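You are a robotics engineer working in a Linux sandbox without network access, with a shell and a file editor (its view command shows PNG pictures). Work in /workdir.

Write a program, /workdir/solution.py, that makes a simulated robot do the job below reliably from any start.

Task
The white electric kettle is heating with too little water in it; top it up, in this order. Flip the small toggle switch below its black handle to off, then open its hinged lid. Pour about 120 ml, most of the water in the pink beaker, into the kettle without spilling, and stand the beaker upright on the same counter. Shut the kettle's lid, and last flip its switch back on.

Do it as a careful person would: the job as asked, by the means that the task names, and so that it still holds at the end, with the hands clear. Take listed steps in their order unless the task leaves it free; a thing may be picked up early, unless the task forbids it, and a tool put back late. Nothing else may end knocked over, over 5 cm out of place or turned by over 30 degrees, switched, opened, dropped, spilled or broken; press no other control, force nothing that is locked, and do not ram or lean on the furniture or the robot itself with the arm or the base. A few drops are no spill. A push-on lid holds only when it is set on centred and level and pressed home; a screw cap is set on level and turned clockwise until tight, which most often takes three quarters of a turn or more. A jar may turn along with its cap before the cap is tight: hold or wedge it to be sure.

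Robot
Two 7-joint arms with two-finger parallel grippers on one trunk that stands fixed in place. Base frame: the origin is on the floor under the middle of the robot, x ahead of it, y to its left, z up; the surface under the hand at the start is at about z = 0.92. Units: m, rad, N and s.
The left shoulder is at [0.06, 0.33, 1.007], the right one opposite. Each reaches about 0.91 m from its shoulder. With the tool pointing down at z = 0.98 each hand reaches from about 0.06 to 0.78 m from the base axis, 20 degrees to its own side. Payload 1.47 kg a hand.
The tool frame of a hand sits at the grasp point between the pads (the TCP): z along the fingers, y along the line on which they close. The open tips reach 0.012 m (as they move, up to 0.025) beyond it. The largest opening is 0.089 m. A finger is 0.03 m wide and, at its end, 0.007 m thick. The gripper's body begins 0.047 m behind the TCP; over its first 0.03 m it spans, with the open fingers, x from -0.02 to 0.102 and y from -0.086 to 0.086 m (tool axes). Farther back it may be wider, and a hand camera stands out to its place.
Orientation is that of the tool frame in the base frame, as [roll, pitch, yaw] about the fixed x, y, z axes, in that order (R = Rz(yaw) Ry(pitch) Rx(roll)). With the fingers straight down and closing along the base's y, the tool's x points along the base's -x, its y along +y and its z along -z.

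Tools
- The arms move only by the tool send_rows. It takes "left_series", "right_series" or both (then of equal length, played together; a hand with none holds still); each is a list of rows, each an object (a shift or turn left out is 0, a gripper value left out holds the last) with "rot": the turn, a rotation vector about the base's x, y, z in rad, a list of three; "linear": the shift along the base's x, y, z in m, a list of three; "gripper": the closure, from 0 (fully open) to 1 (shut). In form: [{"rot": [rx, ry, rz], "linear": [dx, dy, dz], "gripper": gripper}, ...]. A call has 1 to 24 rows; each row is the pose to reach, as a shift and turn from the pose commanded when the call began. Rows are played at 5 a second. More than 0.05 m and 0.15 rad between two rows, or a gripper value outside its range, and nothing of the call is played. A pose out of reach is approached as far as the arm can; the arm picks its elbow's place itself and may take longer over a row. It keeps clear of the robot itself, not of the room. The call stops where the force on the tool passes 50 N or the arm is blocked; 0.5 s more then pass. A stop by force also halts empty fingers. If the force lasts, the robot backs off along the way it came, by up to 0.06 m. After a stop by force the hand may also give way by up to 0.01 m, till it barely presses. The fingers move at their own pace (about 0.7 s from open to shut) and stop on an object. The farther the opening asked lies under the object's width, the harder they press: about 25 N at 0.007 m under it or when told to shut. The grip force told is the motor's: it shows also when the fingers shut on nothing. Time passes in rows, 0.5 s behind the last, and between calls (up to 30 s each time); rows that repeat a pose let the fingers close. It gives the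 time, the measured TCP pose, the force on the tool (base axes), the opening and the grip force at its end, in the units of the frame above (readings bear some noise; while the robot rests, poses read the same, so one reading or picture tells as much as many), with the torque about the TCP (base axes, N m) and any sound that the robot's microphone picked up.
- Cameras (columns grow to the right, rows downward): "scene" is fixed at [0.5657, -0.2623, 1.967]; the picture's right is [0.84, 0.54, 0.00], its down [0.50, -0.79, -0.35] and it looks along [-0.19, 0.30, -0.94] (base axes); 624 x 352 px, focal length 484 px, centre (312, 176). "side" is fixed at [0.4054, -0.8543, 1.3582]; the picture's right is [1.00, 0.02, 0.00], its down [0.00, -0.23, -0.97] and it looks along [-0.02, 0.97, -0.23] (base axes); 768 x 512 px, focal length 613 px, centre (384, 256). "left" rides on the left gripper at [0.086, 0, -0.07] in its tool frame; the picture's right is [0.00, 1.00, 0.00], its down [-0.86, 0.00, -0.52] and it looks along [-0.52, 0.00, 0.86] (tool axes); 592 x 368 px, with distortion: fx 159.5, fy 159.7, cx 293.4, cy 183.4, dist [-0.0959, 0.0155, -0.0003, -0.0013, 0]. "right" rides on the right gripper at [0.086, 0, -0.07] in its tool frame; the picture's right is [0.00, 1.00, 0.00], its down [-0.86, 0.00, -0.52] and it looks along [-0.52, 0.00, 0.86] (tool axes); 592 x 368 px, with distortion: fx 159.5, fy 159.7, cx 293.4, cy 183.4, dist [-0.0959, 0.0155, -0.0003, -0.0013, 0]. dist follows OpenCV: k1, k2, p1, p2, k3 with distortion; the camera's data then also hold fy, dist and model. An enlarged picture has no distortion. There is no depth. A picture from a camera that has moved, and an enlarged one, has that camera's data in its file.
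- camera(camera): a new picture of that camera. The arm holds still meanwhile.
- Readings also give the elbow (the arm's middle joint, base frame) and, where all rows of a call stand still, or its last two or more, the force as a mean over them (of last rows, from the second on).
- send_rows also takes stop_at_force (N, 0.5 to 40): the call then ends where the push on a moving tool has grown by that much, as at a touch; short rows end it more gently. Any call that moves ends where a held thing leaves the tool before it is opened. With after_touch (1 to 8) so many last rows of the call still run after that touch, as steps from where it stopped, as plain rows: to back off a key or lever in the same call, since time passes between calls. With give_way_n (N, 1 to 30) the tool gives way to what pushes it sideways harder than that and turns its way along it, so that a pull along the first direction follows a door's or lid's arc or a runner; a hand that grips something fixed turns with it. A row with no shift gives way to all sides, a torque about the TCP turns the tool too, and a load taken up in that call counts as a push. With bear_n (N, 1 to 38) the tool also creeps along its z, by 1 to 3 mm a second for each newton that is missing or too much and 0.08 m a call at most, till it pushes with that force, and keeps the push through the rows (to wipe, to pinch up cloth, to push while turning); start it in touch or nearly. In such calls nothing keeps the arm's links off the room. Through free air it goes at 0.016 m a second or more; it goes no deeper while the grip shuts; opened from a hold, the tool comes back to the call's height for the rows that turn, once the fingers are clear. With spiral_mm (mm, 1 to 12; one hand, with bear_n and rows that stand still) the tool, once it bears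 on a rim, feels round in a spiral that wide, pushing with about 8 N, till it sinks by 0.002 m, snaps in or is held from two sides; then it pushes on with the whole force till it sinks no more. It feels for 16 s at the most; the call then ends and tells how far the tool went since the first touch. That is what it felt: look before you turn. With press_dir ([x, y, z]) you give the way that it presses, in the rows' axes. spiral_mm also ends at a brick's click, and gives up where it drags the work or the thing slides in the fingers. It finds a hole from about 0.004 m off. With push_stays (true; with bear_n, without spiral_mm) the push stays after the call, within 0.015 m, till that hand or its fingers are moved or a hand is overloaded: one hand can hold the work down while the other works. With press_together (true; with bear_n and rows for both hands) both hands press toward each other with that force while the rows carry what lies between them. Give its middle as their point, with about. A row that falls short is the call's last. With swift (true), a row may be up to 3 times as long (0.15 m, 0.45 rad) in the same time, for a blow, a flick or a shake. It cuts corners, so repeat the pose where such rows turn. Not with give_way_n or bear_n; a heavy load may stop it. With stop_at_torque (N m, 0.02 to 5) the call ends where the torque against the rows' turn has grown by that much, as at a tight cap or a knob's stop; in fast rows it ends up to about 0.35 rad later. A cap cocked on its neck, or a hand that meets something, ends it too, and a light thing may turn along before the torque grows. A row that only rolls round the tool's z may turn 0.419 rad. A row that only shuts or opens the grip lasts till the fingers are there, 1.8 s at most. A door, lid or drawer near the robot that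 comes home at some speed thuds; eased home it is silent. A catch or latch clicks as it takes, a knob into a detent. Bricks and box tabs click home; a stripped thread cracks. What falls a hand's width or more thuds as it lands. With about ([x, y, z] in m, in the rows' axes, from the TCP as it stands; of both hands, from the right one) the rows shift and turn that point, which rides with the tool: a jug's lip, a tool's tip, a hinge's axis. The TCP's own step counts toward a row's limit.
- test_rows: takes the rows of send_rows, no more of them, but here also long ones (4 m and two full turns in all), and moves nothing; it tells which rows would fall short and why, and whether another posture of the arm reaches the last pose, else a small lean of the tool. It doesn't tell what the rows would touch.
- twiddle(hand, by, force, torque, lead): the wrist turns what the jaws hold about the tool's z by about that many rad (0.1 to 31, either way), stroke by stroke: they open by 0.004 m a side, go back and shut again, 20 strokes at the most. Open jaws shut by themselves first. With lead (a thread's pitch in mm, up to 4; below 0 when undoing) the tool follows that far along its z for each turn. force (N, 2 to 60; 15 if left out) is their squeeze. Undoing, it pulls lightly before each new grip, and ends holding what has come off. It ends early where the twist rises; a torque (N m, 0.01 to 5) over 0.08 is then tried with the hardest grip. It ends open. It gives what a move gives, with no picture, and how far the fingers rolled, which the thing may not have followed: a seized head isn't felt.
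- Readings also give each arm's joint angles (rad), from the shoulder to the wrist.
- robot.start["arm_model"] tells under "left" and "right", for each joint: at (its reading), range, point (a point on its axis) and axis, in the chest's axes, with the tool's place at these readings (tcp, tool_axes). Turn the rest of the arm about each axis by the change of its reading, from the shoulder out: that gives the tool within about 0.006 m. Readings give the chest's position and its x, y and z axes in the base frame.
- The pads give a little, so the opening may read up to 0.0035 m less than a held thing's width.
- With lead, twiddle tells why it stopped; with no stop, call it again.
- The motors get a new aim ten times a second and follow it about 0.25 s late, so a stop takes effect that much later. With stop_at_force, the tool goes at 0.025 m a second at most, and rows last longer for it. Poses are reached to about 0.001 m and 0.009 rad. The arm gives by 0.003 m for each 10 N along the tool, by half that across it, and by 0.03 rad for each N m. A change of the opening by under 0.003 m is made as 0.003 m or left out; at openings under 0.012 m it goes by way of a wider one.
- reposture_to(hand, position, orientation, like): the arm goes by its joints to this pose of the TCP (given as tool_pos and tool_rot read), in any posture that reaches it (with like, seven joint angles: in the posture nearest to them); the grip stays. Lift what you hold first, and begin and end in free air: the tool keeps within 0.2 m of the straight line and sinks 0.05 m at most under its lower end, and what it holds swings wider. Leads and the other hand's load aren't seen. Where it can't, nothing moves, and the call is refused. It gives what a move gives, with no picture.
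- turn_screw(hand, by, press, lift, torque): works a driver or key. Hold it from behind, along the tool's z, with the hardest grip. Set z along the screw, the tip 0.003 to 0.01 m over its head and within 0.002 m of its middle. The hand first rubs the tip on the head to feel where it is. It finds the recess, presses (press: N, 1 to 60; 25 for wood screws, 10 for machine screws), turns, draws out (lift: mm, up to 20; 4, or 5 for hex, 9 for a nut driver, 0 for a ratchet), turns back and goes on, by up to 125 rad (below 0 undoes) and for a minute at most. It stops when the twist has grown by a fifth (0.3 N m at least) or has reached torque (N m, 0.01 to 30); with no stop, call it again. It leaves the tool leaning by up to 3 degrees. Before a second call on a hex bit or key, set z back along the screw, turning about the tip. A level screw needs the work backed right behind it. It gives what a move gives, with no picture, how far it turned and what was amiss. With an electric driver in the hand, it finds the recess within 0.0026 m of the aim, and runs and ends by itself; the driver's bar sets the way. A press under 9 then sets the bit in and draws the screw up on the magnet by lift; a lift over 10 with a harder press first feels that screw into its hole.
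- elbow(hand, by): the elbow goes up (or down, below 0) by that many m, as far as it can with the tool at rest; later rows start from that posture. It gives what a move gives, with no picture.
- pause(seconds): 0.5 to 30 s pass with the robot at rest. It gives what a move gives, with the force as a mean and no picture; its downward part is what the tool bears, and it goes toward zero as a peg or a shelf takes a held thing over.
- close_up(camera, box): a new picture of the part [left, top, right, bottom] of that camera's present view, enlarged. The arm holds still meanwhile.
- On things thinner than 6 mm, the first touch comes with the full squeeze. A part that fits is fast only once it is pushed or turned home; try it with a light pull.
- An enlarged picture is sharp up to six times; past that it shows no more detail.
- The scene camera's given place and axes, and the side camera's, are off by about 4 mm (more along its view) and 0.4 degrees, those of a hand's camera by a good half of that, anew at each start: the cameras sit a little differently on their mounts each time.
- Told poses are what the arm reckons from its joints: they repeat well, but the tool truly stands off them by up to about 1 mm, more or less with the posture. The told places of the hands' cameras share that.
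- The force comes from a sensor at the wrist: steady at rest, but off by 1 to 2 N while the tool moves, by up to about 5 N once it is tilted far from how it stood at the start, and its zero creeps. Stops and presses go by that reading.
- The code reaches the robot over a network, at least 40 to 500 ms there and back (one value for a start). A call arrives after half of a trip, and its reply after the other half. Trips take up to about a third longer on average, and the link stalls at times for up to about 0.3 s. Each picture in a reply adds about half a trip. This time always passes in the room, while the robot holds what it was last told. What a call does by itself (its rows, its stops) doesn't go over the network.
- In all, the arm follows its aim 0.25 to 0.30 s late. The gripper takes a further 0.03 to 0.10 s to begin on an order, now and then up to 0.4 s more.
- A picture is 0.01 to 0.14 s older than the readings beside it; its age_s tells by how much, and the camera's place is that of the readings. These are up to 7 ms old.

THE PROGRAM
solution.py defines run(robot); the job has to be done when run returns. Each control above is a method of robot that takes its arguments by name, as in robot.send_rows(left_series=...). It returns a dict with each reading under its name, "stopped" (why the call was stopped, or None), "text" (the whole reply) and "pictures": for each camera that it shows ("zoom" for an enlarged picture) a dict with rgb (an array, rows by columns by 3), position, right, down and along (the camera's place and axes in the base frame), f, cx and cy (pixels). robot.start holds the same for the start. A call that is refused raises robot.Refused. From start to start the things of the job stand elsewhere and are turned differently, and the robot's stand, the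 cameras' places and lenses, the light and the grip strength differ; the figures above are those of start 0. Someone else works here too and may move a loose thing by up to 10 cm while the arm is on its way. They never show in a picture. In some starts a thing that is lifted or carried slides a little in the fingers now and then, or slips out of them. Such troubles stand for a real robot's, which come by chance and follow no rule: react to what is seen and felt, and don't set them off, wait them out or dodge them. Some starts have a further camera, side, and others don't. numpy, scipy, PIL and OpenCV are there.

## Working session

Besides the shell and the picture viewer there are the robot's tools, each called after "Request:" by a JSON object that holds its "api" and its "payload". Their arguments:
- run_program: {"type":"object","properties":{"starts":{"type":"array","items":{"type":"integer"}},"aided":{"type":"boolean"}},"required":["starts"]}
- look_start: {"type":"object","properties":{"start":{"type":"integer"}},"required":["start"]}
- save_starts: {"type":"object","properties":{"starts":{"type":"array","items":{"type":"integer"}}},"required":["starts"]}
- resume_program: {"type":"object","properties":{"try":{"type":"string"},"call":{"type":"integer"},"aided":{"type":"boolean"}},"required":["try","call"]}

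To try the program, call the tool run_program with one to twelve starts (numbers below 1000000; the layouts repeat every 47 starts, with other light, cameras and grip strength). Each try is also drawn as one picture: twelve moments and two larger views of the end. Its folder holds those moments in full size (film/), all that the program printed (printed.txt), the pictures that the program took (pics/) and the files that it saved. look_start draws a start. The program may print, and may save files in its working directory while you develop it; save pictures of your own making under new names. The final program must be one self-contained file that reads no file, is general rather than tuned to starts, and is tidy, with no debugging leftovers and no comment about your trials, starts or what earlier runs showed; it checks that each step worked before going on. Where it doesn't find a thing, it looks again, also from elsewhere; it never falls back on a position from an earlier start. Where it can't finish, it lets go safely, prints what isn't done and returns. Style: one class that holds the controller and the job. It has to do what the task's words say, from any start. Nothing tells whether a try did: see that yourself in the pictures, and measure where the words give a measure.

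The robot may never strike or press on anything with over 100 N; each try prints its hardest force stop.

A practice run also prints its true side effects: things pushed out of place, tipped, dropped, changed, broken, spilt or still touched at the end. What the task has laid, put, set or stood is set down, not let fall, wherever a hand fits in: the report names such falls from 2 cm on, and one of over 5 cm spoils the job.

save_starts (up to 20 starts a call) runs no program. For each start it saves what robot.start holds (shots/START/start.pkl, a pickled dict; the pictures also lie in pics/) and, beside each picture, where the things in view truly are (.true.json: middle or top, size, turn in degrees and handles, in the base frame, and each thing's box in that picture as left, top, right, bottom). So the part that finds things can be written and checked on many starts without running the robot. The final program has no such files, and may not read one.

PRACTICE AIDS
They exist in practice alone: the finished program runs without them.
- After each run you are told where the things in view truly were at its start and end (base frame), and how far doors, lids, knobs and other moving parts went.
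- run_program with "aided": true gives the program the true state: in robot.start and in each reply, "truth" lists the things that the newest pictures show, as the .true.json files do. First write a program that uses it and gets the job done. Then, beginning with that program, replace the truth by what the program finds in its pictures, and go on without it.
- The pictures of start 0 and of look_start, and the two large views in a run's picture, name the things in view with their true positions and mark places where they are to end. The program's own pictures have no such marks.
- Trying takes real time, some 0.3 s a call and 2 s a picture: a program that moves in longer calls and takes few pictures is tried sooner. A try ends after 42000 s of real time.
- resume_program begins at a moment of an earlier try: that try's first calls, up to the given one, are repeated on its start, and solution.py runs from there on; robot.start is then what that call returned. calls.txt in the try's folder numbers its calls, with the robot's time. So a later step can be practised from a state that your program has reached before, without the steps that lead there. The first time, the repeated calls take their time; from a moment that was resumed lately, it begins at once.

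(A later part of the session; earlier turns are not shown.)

Request:
{"api": "run_program", "payload": {"starts": [19,25,34,38], "aided": true}}

```text
start 19: the program ran to its end; ended at 307 s after 142 calls; force stops 0; side effects: none; picture: runs/020_start19/film.png
truly, at the start (base frame, m): electric kettle switch middle [0.564, 0.013, 0.949], turned to 14.0 degrees (shut 0.0, open 14.0); electric kettle lid middle [0.661, 0.065, 1.135], turned to -0.0 degrees (shut 0.0, open 82.0); pink plastic beaker middle [0.441, -0.058, 0.968], turned 90.0 degrees; electric kettle middle [0.66, 0.037, 1.034], turned -90.0 degrees; street counter top [0.4, 0.2, 0.92], turned 90.0 degrees; bread roll middle [0.396, 0.168, 0.944]; bread roll middle [0.401, 0.095, 0.944]; enamel plate middle [0.4, 0.13, 0.929], turned 90.0 degrees
truly, at the end (base frame, m): electric kettle switch middle [0.565, 0.017, 0.949], turned to 14.0 degrees (shut 0.0, open 14.0); electric kettle lid middle [0.661, 0.068, 1.135], turned to -0.0 degrees (shut 0.0, open 82.0); pink plastic beaker middle [0.43, -0.169, 0.968], turned 100.0 degrees; electric kettle middle [0.661, 0.04, 1.034], turned -90.0 degrees; street counter top [0.4, 0.2, 0.92], turned 90.0 degrees
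truly, parts that move: electric kettle switch turns from 0 (shut) to 14 (open) degrees: 14 at the start, -0 to 14 on the way, 14 at the end; electric kettle lid turns from 0 (shut) to 82 (open) degrees: -0 at the start, -0 to 82 on the way, -0 at the end; sandwich press switch turns from -7 (shut) to 7 (open) degrees: -7 at the start, -7 to -7 on the way, -7 at the end; lowest louvre of the street window turns from 0 (shut) to 70 (open) degrees: 35 at the start, 35 to 35 on the way, 35 at the end; second louvre of the street window turns from 0 (shut) to 70 (open) degrees: 35 at the start, 35 to 35 on the way, 35 at the end; sandwich press lid turns from 0 (shut) to 100 (open) degrees: -0 at the start, -0 to -0 on the way, -0 at the end; coffee maker switch turns from 0 (shut) to 44 (open) degrees: -0 at the start, -0 to -0 on the way, -0 at the end; third street counter drawer slides from 0 (shut) to 370 (open) mm: 0 at the start, 0 to 0 on the way, 0 at the end
7 0.11624207927678061
95 l poured t 198.8 [0.6916, 0.1217, 1.2087] F [-0.4, -0.4, -0.5] w 0.0656 27.7 K [0.66, 0.04] -90.0 0 lid 82.0 sw 0.0 cup [0.693, 0.115, 1.198] 2
DBG held [ 0.0334 -0.0018 -0.01  ] [ 0.878  0.007 -0.478] 42.96641318676534 0.0786796744896273
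DBG poured 153.75079469307477 42.96641318676534 110.78438150630943
DBG held [ 0.0328 -0.0014 -0.0103] [ 0.878  0.005 -0.479] 42.4292125764809 0.07930219335678541
102 STOP send_rows stopped in row 14 (left hand): the force on the tool changed by as much as was asked; the commanded pose now lies on the row's line, as far along as the tool got
102 l stood t 216.7 [0.431, -0.1617, 0.9786] F [-0.3, -0.5, 0.5] w 0.0656 28.1 K [0.66, 0.04] -90.0 0 lid 82.0 sw 0.0 cup [0.43, -0.168, 0.968] 1
112 r felt t 239.5 [0.6501, -0.0122, 1.2132] F [-1.0, 2.1, -2.4] w 0.0444 0.0 K [0.66, 0.04] -90.0 0 lid 81.8 sw 0.0 cup [0.43, -0.169, 0.968] 0
113 r pinched t 241.6 [0.6501, -0.0122, 1.2135] F [0.4, 1.6, -0.8] w 0.0236 28.5 K [0.66, 0.04] -90.0 0 lid 81.1 sw 0.0 cup [0.43, -0.169, 0.968] 0
114 r swung t 247.4 [0.6511, 0.0826, 1.1718] F [-2.5, 0.1, -3.7] w 0.0236 27.9 K [0.661, 0.04] -90.0 0 lid 2.6 sw 0.0 cup [0.43, -0.169, 0.968] 0
115 r press 10 t 250.1 [0.6507, 0.0828, 1.1707] F [1.2, 2.1, 9.7] w 0.0236 27.8 K [0.661, 0.04] -90.0 0 lid 2.0 sw 0.0 cup [0.43, -0.169, 0.968] 0
116 r press 18 t 252.6 [0.6507, 0.0837, 1.1677] F [4.4, 5.2, 18.1] w 0.0236 27.3 K [0.661, 0.04] -90.0 0 lid -0.0 sw 0.0 cup [0.43, -0.169, 0.968] 0
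117 r press 2 t 255.1 [0.6509, 0.0837, 1.1679] F [0.7, 2.0, 2.4] w 0.0236 27.6 K [0.661, 0.04] -90.0 0 lid -0.0 sw 0.0 cup [0.43, -0.169, 0.968] 0
118 r let go True t 257.4 [0.6509, 0.0837, 1.1679] F [-0.4, 2.4, -3.0] w 0.0444 0.0 K [0.661, 0.04] -90.0 0 lid -0.0 sw 0.0 cup [0.43, -0.169, 0.968] 0
DBG missed right 0.0073 [ 0.0003  0.0003 -0.0056]
DBG lid [-0.45  0.08]
DBG read [0.6624 0.0748 0.0007 1.578 ] [0.7  0.89 0.33 0.32 0.57] glow 90 0.05
134 l felt t 290.4 [0.559, 0.0141, 0.9684] F [0.3, -0.3, 0.9] w 0.0452 0.0 K [0.661, 0.04] -90.0 0 lid -0.0 sw 0.0 cup [0.43, -0.169, 0.968] 0
135 l pinched t 292.4 [0.5589, 0.0139, 0.9683] F [1.9, -0.3, 0.7] w 0.026 28.0 K [0.661, 0.04] -90.0 0 lid -0.0 sw 0.0 cup [0.43, -0.169, 0.968] 0
136 l flipped t 295.4 [0.5577, 0.0128, 0.9565] F [-1.1, -1.5, 4.1] w 0.026 28.0 K [0.661, 0.04] -90.0 0 lid -0.0 sw 14.0 cup [0.43, -0.169, 0.968] 0
DBG lid [-0.44  0.06]
DBG read [0.6621 0.0751 0.001  1.578 ] [0.69 0.9  0.31 0.33 0.52] glow 260 0.76
Done: 111 ml poured.

start 25: the program ran to its end; ended at 230 s after 112 calls; force stops 0; side effects: none; picture: runs/020_start25/film.png
truly, at the start (base frame, m): electric kettle switch middle [0.614, 0.013, 0.949], turned to 14.0 degrees (shut 0.0, open 14.0); electric kettle lid middle [0.711, 0.065, 1.135], turned to -0.0 degrees (shut 0.0, open 82.0); pink plastic beaker middle [0.497, -0.111, 0.968], turned -120.0 degrees; electric kettle middle [0.71, 0.037, 1.034], turned -90.0 degrees; street counter top [0.45, 0.2, 0.92], turned 90.0 degrees; bread roll middle [0.446, 0.168, 0.944]; bread roll middle [0.451, 0.095, 0.944]; enamel plate middle [0.45, 0.13, 0.929], turned 90.0 degrees
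truly, at the end (base frame, m): electric kettle switch middle [0.616, 0.015, 0.949], turned to 14.0 degrees (shut 0.0, open 14.0); electric kettle lid middle [0.712, 0.067, 1.135], turned to -0.0 degrees (shut 0.0, open 82.0); pink plastic beaker middle [0.476, -0.15, 0.968], turned -118.0 degrees; electric kettle middle [0.712, 0.039, 1.034], turned -90.0 degrees; street counter top [0.45, 0.2, 0.92], turned 90.0 degrees
truly, parts that move: electric kettle switch turns from 0 (shut) to 14 (open) degrees: 14 at the start, -0 to 14 on the way, 14 at the end; electric kettle lid turns from 0 (shut) to 82 (open) degrees: -0 at the start, -0 to 81.9 on the way, -0 at the end; lowest louvre of the street window turns from 0 (shut) to 70 (open) degrees: 35 at the start, 35 to 35 on the way, 35 at the end; second louvre of the street window turns from 0 (shut) to 70 (open) degrees: 35 at the start, 35 to 35 on the way, 35 at the end; sandwich press switch turns from -7 (shut) to 7 (open) degrees: -7 at the start, -7 to -7 on the way, -7 at the end; third street counter drawer slides from 0 (shut) to 370 (open) mm: 0 at the start, 0 to 0 on the way, 0 at the end; coffee maker switch turns from 0 (shut) to 44 (open) degrees: -0 at the start, -0 to -0 on the way, -0 at the end; sandwich press lid turns from 0 (shut) to 100 (open) degrees: -0 at the start, -0 to -0 on the way, -0 at the end
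K [0.711, 0.039] -90.0 0 lid 81.8 sw 0.0 cup [0.744, 0.114, 1.199] 0
DBG held [ 0.0259  0.0013 -0.0019] [ 0.915  0.023 -0.402] 33.63427847867213 0.05620249511966236
DBG poured 153.0401644843514 33.63427847867213 119.40588600567928
DBG held [ 0.0262  0.0007 -0.0015] [ 0.918  0.021 -0.397] 35.527763552308656 0.08294617526657429
75 STOP send_rows stopped in row 13 (left hand): the force on the tool changed by as much as was asked; the commanded pose now lies on the row's line, as far along as the tool got
75 l stood t 149.1 [0.476, -0.1421, 0.9887] F [0.9, 1.1, 0.3] w 0.0659 28.1 K [0.711, 0.039] -90.0 0 lid 81.8 sw 0.0 cup [0.476, -0.15, 0.968] 1
DBG off None [ 0.389893   -0.22609974 -0.24413009  1.62371112  0.00170864  0.3726651   0.71539589] [ 1.728 -0.702 -0.937  1.522 -1.297  0.792  1.396]
85 r felt t 173.6 [0.6985, -0.0156, 1.2115] F [-1.4, 1.9, 0.2] w 0.0445 0.1 K [0.711, 0.039] -90.0 0 lid 81.8 sw 0.0 cup [0.476, -0.15, 0.968] 0
86 r pinched t 175.3 [0.6983, -0.0157, 1.2119] F [-2.3, 1.5, 1.6] w 0.0236 27.9 K [0.711, 0.039] -90.0 0 lid 81.9 sw 0.0 cup [0.476, -0.15, 0.968] 0
87 r swung t 180.9 [0.6998, 0.0783, 1.1729] F [-2.5, 2.1, 2.8] w 0.0236 28.0 K [0.712, 0.039] -90.0 0 lid 2.3 sw 0.0 cup [0.476, -0.15, 0.968] 0
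88 r press 10 t 183.3 [0.6993, 0.0784, 1.1723] F [-0.9, 3.5, 9.6] w 0.0236 27.9 K [0.712, 0.039] -90.0 0 lid 2.0 sw 0.0 cup [0.476, -0.15, 0.968] 0
89 r press 18 t 185.6 [0.6994, 0.0791, 1.1688] F [-1.2, 4.5, 16.9] w 0.0236 28.2 K [0.712, 0.039] -90.0 0 lid -0.0 sw 0.0 cup [0.476, -0.15, 0.968] 0
90 r press 2 t 188.0 [0.6996, 0.0792, 1.1691] F [0.3, 4.4, 2.0] w 0.0236 27.6 K [0.712, 0.039] -90.0 0 lid -0.0 sw 0.0 cup [0.476, -0.15, 0.968] 0
91 r let go True t 189.7 [0.6998, 0.0786, 1.1689] F [-1.3, 1.6, 0.3] w 0.0445 0.0 K [0.712, 0.039] -90.0 0 lid -0.0 sw 0.0 cup [0.476, -0.15, 0.968] 0
DBG lid [-0.77  0.04]
DBG read [0.7111 0.0704 0.0006 1.5767] [0.78 0.86 0.45 0.36 0.52] glow 79 0.05
104 l felt t 213.8 [0.608, 0.0097, 0.9692] F [0.1, 0.4, -0.2] w 0.0452 0.1 K [0.712, 0.039] -90.0 0 lid -0.0 sw 0.0 cup [0.476, -0.15, 0.968] 0
105 l pinched t 215.5 [0.6077, 0.0096, 0.9689] F [0.7, 0.6, 0.1] w 0.026 28.0 K [0.712, 0.039] -90.0 0 lid -0.0 sw 0.0 cup [0.476, -0.15, 0.968] 0
106 l flipped t 218.4 [0.6066, 0.009, 0.956] F [-0.2, 1.0, 1.3] w 0.026 27.6 K [0.712, 0.039] -90.0 0 lid -0.0 sw 14.0 cup [0.476, -0.15, 0.968] 0
DBG lid [-0.74  0.05]
DBG read [0.7108 0.0699 0.     1.5807] [0.78 0.84 0.5  0.35 0.48] glow 260 0.91
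Done: 119 ml poured.

start 34: the program ran to its end; ended at 223 s after 116 calls; force stops 0; side effects: none; picture: runs/020_start34/film.png
truly, at the start (base frame, m): electric kettle switch middle [0.564, 0.013, 0.949], turned to 14.0 degrees (shut 0.0, open 14.0); electric kettle lid middle [0.661, 0.065, 1.135], turned to -0.0 degrees (shut 0.0, open 82.0); pink plastic beaker middle [0.369, -0.055, 0.968], turned -67.0 degrees; electric kettle middle [0.66, 0.037, 1.034], turned -90.0 degrees; street counter top [0.4, 0.2, 0.92], turned 90.0 degrees; bread roll middle [0.396, 0.168, 0.944]; bread roll middle [0.401, 0.095, 0.944]; enamel plate middle [0.4, 0.13, 0.929], turned 90.0 degrees
truly, at the end (base frame, m): electric kettle switch middle [0.566, 0.014, 0.949], turned to 14.0 degrees (shut 0.0, open 14.0); electric kettle lid middle [0.66, 0.069, 1.135], turned to -0.0 degrees (shut 0.0, open 82.0); pink plastic beaker middle [0.36, -0.058, 0.968], turned -70.0 degrees; electric kettle middle [0.661, 0.041, 1.034], turned -88.0 degrees; street counter top [0.4, 0.2, 0.92], turned 90.0 degrees
truly, parts that move: electric kettle switch turns from 0 (shut) to 14 (open) degrees: 14 at the start, -0 to 14 on the way, 14 at the end; electric kettle lid turns from 0 (shut) to 82 (open) degrees: -0 at the start, -0 to 82 on the way, -0 at the end; sandwich press switch turns from -7 (shut) to 7 (open) degrees: -7 at the start, -7 to -7 on the way, -7 at the end; coffee maker switch turns from 0 (shut) to 44 (open) degrees: -0 at the start, -0 to -0 on the way, -0 at the end; third street counter drawer slides from 0 (shut) to 370 (open) mm: 0 at the start, 0 to 0 on the way, 0 at the end; sandwich press lid turns from 0 (shut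) to 100 (open) degrees: -0 at the start, -0 to -0 on the way, -0 at the end; fourth street counter drawer slides from 0 (shut) to 370 (open) mm: 0 at the start, 0 to 0 on the way, 0 at the end; lowest louvre of the street window turns from 0 (shut) to 70 (open) degrees: 35 at the start, 35 to 35 on the way, 35 at the end
9 0.08820729419825614
DBG poured 153.75079469307477 42.4292125764809 111.32158211659387
DBG held [ 0.033  -0.0024 -0.009 ] [ 0.876 -0.002 -0.482] 41.350250424367125 0.07387097741609254
73 STOP send_rows stopped in row 14 (left hand): the force on the tool changed by as much as was asked; the commanded pose now lies on the row's line, as far along as the tool got
73 l stood t 141.2 [0.3602, -0.0515, 0.9784] F [0.4, 0.1, 0.6] w 0.0633 25.9 K [0.66, 0.039] -89.0 0 lid 82.0 sw 0.0 cup [0.36, -0.058, 0.968] 1
DBG off None [ 0.28659624 -0.29736563 -0.09008797  1.70247195  0.06690156  0.35442833  0.63370616] [-1.281 -0.651  0.836  1.599  1.344  0.81  -0.042]
84 r felt t 165.9 [0.6508, -0.0141, 1.2111] F [-0.6, -0.3, 0.1] w 0.0445 0.1 K [0.66, 0.039] -89.0 0 lid 81.6 sw 0.0 cup [0.36, -0.058, 0.968] 0
85 r pinched t 167.8 [0.651, -0.0143, 1.2099] F [-1.2, -0.6, -0.2] w 0.0236 28.2 K [0.66, 0.039] -89.0 0 lid 80.3 sw 0.0 cup [0.36, -0.058, 0.968] 0
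86 r swung t 173.3 [0.6509, 0.0785, 1.174] F [1.3, 1.3, -1.4] w 0.0236 27.6 K [0.661, 0.04] -90.0 0 lid 4.3 sw 0.0 cup [0.36, -0.058, 0.968] 0
87 r press 10 t 175.6 [0.6505, 0.0791, 1.173] F [0.0, 2.1, 3.7] w 0.0236 27.7 K [0.661, 0.04] -90.0 0 lid 3.5 sw 0.0 cup [0.36, -0.058, 0.968] 0
88 r press 18 t 177.8 [0.6504, 0.0795, 1.1705] F [2.4, 4.5, 10.7] w 0.0236 27.8 K [0.661, 0.04] -90.0 0 lid 1.8 sw 0.0 cup [0.36, -0.058, 0.968] 0
89 r press 28 t 180.1 [0.6498, 0.08, 1.1673] F [2.5, 5.6, 21.4] w 0.0236 28.4 K [0.661, 0.04] -89.0 0 lid -0.0 sw 0.0 cup [0.36, -0.058, 0.968] 0
90 r press 2 t 182.4 [0.65, 0.0798, 1.1678] F [0.7, 2.4, -4.8] w 0.0236 28.0 K [0.661, 0.04] -89.0 0 lid 0.0 sw 0.0 cup [0.36, -0.058, 0.968] 0
91 r let go True t 184.0 [0.651, 0.0781, 1.1721] F [-0.7, 0.1, -0.1] w 0.0445 0.1 K [0.661, 0.04] -89.0 0 lid -0.0 sw 0.0 cup [0.36, -0.058, 0.968] 0
DBG lid [-0.51  0.04]
DBG read [ 0.6632  0.0722 -0.0007  1.5798] [0.71 0.91 0.45 0.31 0.6 ] glow 79 0.06
108 l felt t 208.2 [0.5618, 0.0101, 0.9677] F [0.5, -0.3, 0.0] w 0.0452 0.1 K [0.661, 0.04] -89.0 0 lid -0.0 sw 0.0 cup [0.36, -0.058, 0.968] 0
109 l pinched t 210.0 [0.5616, 0.0099, 0.9681] F [-0.1, -0.1, 0.4] w 0.0319 27.9 K [0.661, 0.039] -89.0 0 lid -0.0 sw 0.1 cup [0.36, -0.058, 0.968] 0
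110 l flipped t 212.7 [0.561, 0.0085, 0.9564] F [2.1, -2.3, 1.9] w 0.0312 28.0 K [0.661, 0.041] -88.0 0 lid -0.0 sw 14.0 cup [0.36, -0.058, 0.968] 0
DBG lid [-0.49  0.05]
DBG read [0.6608 0.0748 0.0008 1.6208] [0.77 0.94 0.29 0.36 0.53] glow 258 0.89
Done: 111 ml poured.

start 38: the program ran to its end; ended at 260 s after 118 calls; force stops 0; side effects: none; picture: runs/020_start38/film.png
truly, at the start (base frame, m): electric kettle switch middle [0.564, 0.063, 0.949], turned to 14.0 degrees (shut 0.0, open 14.0); electric kettle lid middle [0.661, 0.115, 1.135], turned to -0.0 degrees (shut 0.0, open 82.0); pink plastic beaker middle [0.336, 0.005, 0.968], turned 4.0 degrees; electric kettle middle [0.66, 0.087, 1.034], turned -90.0 degrees; street counter top [0.4, 0.25, 0.92], turned 90.0 degrees; bread roll middle [0.401, 0.145, 0.944]; bread roll middle [0.396, 0.218, 0.944]; enamel plate middle [0.4, 0.18, 0.929], turned 90.0 degrees
truly, at the end (base frame, m): electric kettle switch middle [0.569, 0.058, 0.949], turned to 14.0 degrees (shut 0.0, open 14.0); electric kettle lid middle [0.659, 0.12, 1.135], turned to -0.0 degrees (shut 0.0, open 82.0); pink plastic beaker middle [0.357, -0.081, 0.968], turned -102.0 degrees; electric kettle middle [0.662, 0.093, 1.034], turned -83.0 degrees; street counter top [0.4, 0.25, 0.92], turned 90.0 degrees
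truly, parts that move: electric kettle switch turns from 0 (shut) to 14 (open) degrees: 14 at the start, -0 to 14 on the way, 14 at the end; electric kettle lid turns from 0 (shut) to 82 (open) degrees: -0 at the start, -0 to 81.8 on the way, -0 at the end; lowest louvre of the street window turns from 0 (shut) to 70 (open) degrees: 35 at the start, 35 to 35 on the way, 35 at the end; second louvre of the street window turns from 0 (shut) to 70 (open) degrees: 35 at the start, 35 to 35 on the way, 35 at the end; sandwich press switch turns from -7 (shut) to 7 (open) degrees: -7 at the start, -7 to -7 on the way, -7 at the end; coffee maker switch turns from 0 (shut) to 44 (open) degrees: -0 at the start, -0 to -0 on the way, -0 at the end; third street counter drawer slides from 0 (shut) to 370 (open) mm: 0 at the start, 0 to 0 on the way, 0 at the end; sandwich press lid turns from 0 (shut) to 100 (open) degrees: -0 at the start, -0 to -0 on the way, -0 at the end
64, 1.2] 2
DBG held [ 0.0333 -0.     -0.0099] [ 0.882  0.008 -0.472] 41.89291786925672 0.0689962494620538
DBG poured 45.666031540721626 41.89291786925672 111.85787682381803
DBG held [ 0.0332 -0.0009 -0.0104] [ 0.881  0.    -0.473] 40.618399191708285 0.0906680015684437
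79 STOP send_rows stopped in row 14 (left hand): the force on the tool changed by as much as was asked; the commanded pose now lies on the row's line, as far along as the tool got
79 l stood t 174.6 [0.3576, -0.0752, 0.979] F [-0.8, -0.2, 0.6] w 0.067 28.1 K [0.661, 0.086] -89.0 0 lid 81.7 sw 0.0 cup [0.357, -0.08, 0.968] 2
DBG off None [-0.58938785 -0.44985006  0.7196757   1.64447714 -0.07112239  0.50486515  0.93084013] [ 0.03  -0.307  0.318  1.609 -0.604  0.599  1.253]
89 r felt t 197.8 [0.6543, 0.0326, 1.2129] F [2.8, 0.6, 1.9] w 0.0444 0.0 K [0.661, 0.086] -89.0 0 lid 81.7 sw 0.0 cup [0.357, -0.081, 0.968] 0
90 r pinched t 200.0 [0.6542, 0.0327, 1.2128] F [3.0, 0.6, 3.1] w 0.0237 27.6 K [0.661, 0.086] -89.0 0 lid 81.8 sw 0.0 cup [0.357, -0.081, 0.968] 0
91 r swung t 205.9 [0.6522, 0.1284, 1.173] F [1.9, -1.1, 0.3] w 0.0237 27.7 K [0.661, 0.086] -89.0 0 lid 2.7 sw 0.0 cup [0.357, -0.081, 0.968] 0
92 r press 10 t 208.5 [0.6521, 0.1288, 1.1717] F [4.7, 0.7, 9.6] w 0.0237 27.9 K [0.661, 0.086] -89.0 0 lid 2.0 sw 0.0 cup [0.357, -0.081, 0.968] 0
93 r press 18 t 211.0 [0.6521, 0.1293, 1.1686] F [4.6, 0.8, 17.6] w 0.0237 28.1 K [0.661, 0.086] -89.0 0 lid -0.0 sw 0.0 cup [0.357, -0.081, 0.968] 0
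94 r press 2 t 213.6 [0.6523, 0.1294, 1.1687] F [4.6, 2.3, 3.3] w 0.0237 27.9 K [0.661, 0.086] -89.0 0 lid -0.0 sw 0.0 cup [0.357, -0.081, 0.968] 0
95 r let go True t 215.5 [0.6521, 0.1288, 1.1679] F [3.2, 0.5, 0.6] w 0.0455 0.0 K [0.661, 0.086] -89.0 0 lid -0.0 sw 0.0 cup [0.357, -0.081, 0.968] 0
DBG lid [-0.54 -0.  ]
DBG read [0.6624 0.1176 0.     1.5978] [0.7  0.93 0.7  0.34 0.59] glow 66 0.05
109 l felt t 240.6 [0.5584, 0.051, 0.9673] F [-0.2, 0.0, 0.0] w 0.0451 0.1 K [0.661, 0.086] -89.0 0 lid -0.0 sw 0.0 cup [0.357, -0.081, 0.968] 0
110 l pinched t 242.8 [0.5579, 0.0503, 0.9677] F [-0.5, -2.1, -0.3] w 0.0314 27.9 K [0.661, 0.086] -88.0 0 lid -0.0 sw 0.0 cup [0.357, -0.081, 0.968] 0
111 l flipped t 245.7 [0.5584, 0.0481, 0.9552] F [1.0, -3.2, 1.9] w 0.0292 27.8 K [0.661, 0.093] -84.0 0 lid -0.0 sw 14.0 cup [0.357, -0.081, 0.968] 0
DBG missed left 0.0057 [-0.0011  0.003  -0.0018]
DBG lid [-0.52  0.  ]
DBG read [0.6598 0.1239 0.0005 1.6948] [0.74 0.93 0.22 0.34 0.56] glow 256 1.01
Done: 112 ml poured.
```

```bash
cd /workdir; for s in 19 25 34 38; do echo == $s; grep -E "pour|refused|missed l|measured|flipped|felt|read|lid \[" runs/020_start$s/printed.txt | cut -c1-150 | sed -e 's/np.float64//g' | head -13; done;  head -45 runs/020_start19/calls.txt | awk '{printf "%s:%s %s | ", $1,$2,$4}'
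```

```text
== 19
DBG read [0.6603 0.0706 0.0041 1.582 ] [0.67 0.88 0.73 0.47 0.45] glow 260 0.69
DBG read [0.6592 0.0698 0.0037 1.584 ] [0.65 0.87 0.77 0.44 0.49] glow 260 0.72
DBG measured [ 0.6605  0.0702 -0.0019  0.0002  0.0033] 90.69825392007273
40 l felt t 76.6 [0.5559, 0.0077, 0.9568] F [0.0, -0.3, 1.0] w 0.0448 0.2 K [0.66, 0.037] -90.0 0 lid -0.0 sw 14.0 cup [0.434, -0.162, 0.968] 0
42 l flipped t 81.7 [0.5576, 0.0089, 0.9691] F [-1.8, 1.4, 0.1] w 0.026 27.5 K [0.66, 0.037] -90.0 0 lid -0.0 sw -0.0 cup [0.434, -0.162, 0.968] 0
DBG lid [-0.47  0.03]
DBG read [ 0.661   0.0706 -0.0003  1.579 ] [0.65 0.88 0.68 0.31 0.59] glow 97 0.05
55 r felt t 109.0 [0.6504, 0.0834, 1.168] F [-0.6, 2.4, -2.9] w 0.0448 0.0 K [0.66, 0.037] -90.0 0 lid -0.0 sw 0.0 cup [0.434, -0.162, 0.968] 0
DBG missed left 0.0167 [ 0.0004 -0.0001 -0.0147]
DBG lid [ 0.14 -0.6 ]
DBG read [ 0.6619  0.0719 -0.0031  1.56  ] [0.78 0.64 0.56] glow 89 0.06
DBG pour [-93.27014892 -75.61954901 -60.        ] ((0.5861253580181441), (0.012299711289825663))
95 l poured t 198.8 [0.6916, 0.1217, 1.2087] F [-0.4, -0.4, -0.5] w 0.0656 27.7 K [0.66, 0.04] -90.0 0 lid 82.0 sw 0.0 cup [0.693, 0.115, 1.198] 2
== 25
DBG read [0.7094 0.0679 0.0016 1.5777] [0.77 0.85 0.67 0.46 0.41] glow 260 0.7
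DBG read [0.7089 0.0678 0.0013 1.5797] [0.74 0.82 0.75 0.45 0.44] glow 260 0.8
DBG measured [ 0.7093  0.0678 -0.0008  0.0002  0.0011] 90.45301395314677
14 l felt t 22.6 [0.6043, 0.0102, 0.9565] F [-0.2, 0.3, -0.1] w 0.0452 0.0 K [0.71, 0.037] -90.0 0 lid -0.0 sw 14.0 cup [0.497, -0.111, 0.968] 0
16 l flipped t 27.1 [0.6057, 0.0132, 0.9682] F [-0.5, 3.3, -1.2] w 0.0369 28.9 K [0.71, 0.036] -90.0 0 lid -0.0 sw -0.0 cup [0.497, -0.111, 0.968] 0
DBG lid [-0.78  0.01]
DBG read [ 0.7098  0.068  -0.0004  1.5797] [0.77 0.85 0.68 0.34 0.57] glow 76 0.04
28 r felt t 52.0 [0.6996, 0.0812, 1.1682] F [-1.4, 1.4, 0.0] w 0.0452 0.0 K [0.71, 0.036] -90.0 0 lid -0.0 sw 0.0 cup [0.497, -0.111, 0.968] 0
DBG missed left 0.017 [ 0.0005 -0.0001 -0.0148]
DBG missed left 0.003 [-0.0004  0.0002 -0.0023]
DBG lid [-0.03 -0.8 ]
DBG read [0.7103 0.069  0.0006 1.5577] [0.74 0.68 0.52] glow 83 0.05
DBG pour [-85.12778057 -75.75019742 -60.        ] ((0.6722907325333354), (0.012299790504041517))
== 34
DBG read [ 0.6611  0.0688 -0.0002  1.5773] [0.69 0.9  0.74 0.51 0.48] glow 258 0.76
DBG read [ 0.6623  0.0683 -0.0009  1.5763] [0.67 0.89 0.77 0.41 0.55] glow 260 0.75
DBG measured [ 0.6623  0.0695  0.0009 -0.0011  0.0001] 90.3437746770785
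14 l felt t 20.6 [0.5588, 0.007, 0.9572] F [0.0, -0.1, 0.2] w 0.0448 0.0 K [0.66, 0.037] -90.0 0 lid -0.0 sw 14.0 cup [0.369, -0.055, 0.968] 0
16 l flipped t 25.1 [0.5603, 0.0072, 0.9688] F [1.8, -1.6, -3.9] w 0.0315 28.0 K [0.66, 0.036] -89.0 0 lid -0.0 sw -0.0 cup [0.369, -0.055, 0.968] 0
DBG missed left 0.0043 [0.0004 0.001  0.0013]
DBG lid [-0.53  0.02]
DBG read [ 0.6618  0.0699 -0.0006  1.5938] [0.72 0.9  0.69 0.35 0.62] glow 79 0.06
27 r felt t 47.4 [0.6505, 0.0825, 1.1683] F [-0.3, 0.2, -0.2] w 0.0452 0.2 K [0.66, 0.036] -89.0 0 lid -0.0 sw 0.0 cup [0.369, -0.055, 0.968] 0
DBG missed left 0.0173 [ 0.     -0.0001 -0.0148]
DBG lid [ 0.02 -0.66]
DBG read [ 0.6624  0.0705 -0.0004  1.5698] [0.82 0.72 0.64] glow 75 0.08
DBG pour [-89.97301453 -75.05729578 -60.        ] ((0.9025031315486105), (0.01229967201533134))
== 38
DBG read [ 0.6618  0.1192 -0.0006  1.5823] [0.63 0.9  0.74 0.47 0.46] glow 258 0.85
DBG read [ 0.6606  0.1184 -0.0003  1.5853] [0.65 0.9  0.77 0.47 0.47] glow 259 0.97
DBG measured [0.6619 0.1177 0.0009 0.0012 0.0001] 90.74484513367008
16 l felt t 26.9 [0.5586, 0.056, 0.9564] F [0.1, 0.2, 0.4] w 0.0448 0.0 K [0.66, 0.087] -90.0 0 lid -0.0 sw 14.0 cup [0.336, 0.005, 0.968] 0
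18 l flipped t 32.0 [0.5591, 0.0575, 0.9689] F [0.2, 3.0, -0.5] w 0.0259 27.7 K [0.661, 0.086] -89.0 0 lid -0.0 sw -0.0 cup [0.336, 0.005, 0.968] 0
DBG lid [-0.53  0.02]
DBG read [ 0.6628  0.1179 -0.0006  1.5948] [0.7  0.91 0.72 0.32 0.6 ] glow 74 0.06
28 r felt t 55.1 [0.6515, 0.1321, 1.1677] F [3.6, 0.5, 0.9] w 0.0451 0.0 K [0.661, 0.086] -89.0 0 lid -0.0 sw 0.0 cup [0.336, 0.005, 0.968] 0
DBG missed left 0.0171 [ 0.0003 -0.0001 -0.0148]
DBG lid [ 0.04 -0.82]
DBG read [ 0.6629  0.1183 -0.0037  1.5958] [0.9  0.71 0.68] glow 71 0.06
DBG pour [  8.96476368 -73.56760551 -60.        ] ((1.4252717470395888), (0.012299666615440361))
67 l poured t 141.7 [0.6918, 0.1693, 1.2102] F [0.0, -0.3, -0.7] w 0.067 27.5 K [0.661, 0.086] -89.0 0 lid 81.7 sw 0.0 cup [0.693, 0.164, 1.2] 2
1:3.7 reposture_to | 2:4.2 camera | 3:7.9 reposture_to | 4:10.6 reposture_to | 5:11.1 close_up | 6:13.5 reposture_to | 7:13.9 close_up | 8:14.6 camera | 9:15.2 camera | 10:18.1 reposture_to | 11:18.4 camera | 12:22.0 send_rows | 13:24.1 reposture_to | 14:27.0 reposture_to | 15:27.3 close_up | 16:29.8 send_rows | 17:30.2 close_up | 18:33.5 send_rows | 19:33.9 close_up | 20:35.2 send_rows | 21:37.3 send_rows | 22:39.2 send_rows | 23:39.6 close_up | 24:43.8 send_rows | 25:44.1 close_up | 26:46.3 send_rows | 27:50.0 send_rows | 28:51.9 send_rows | 29:55.7 send_rows | 30:58.6 reposture_to | 31:61.5 reposture_to | 32:61.9 camera | 33:62.5 camera | 34:65.0 reposture_to | 35:68.1 reposture_to | 36:68.5 camera | 37:69.1 camera | 38:69.7 camera | 39:72.2 send_rows | 40:76.6 send_rows | 41:78.7 send_rows | 42:81.7 send_rows | 43:83.6 send_rows | 44:86.2 send_rows | 45:87.6 send_rows | 
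```

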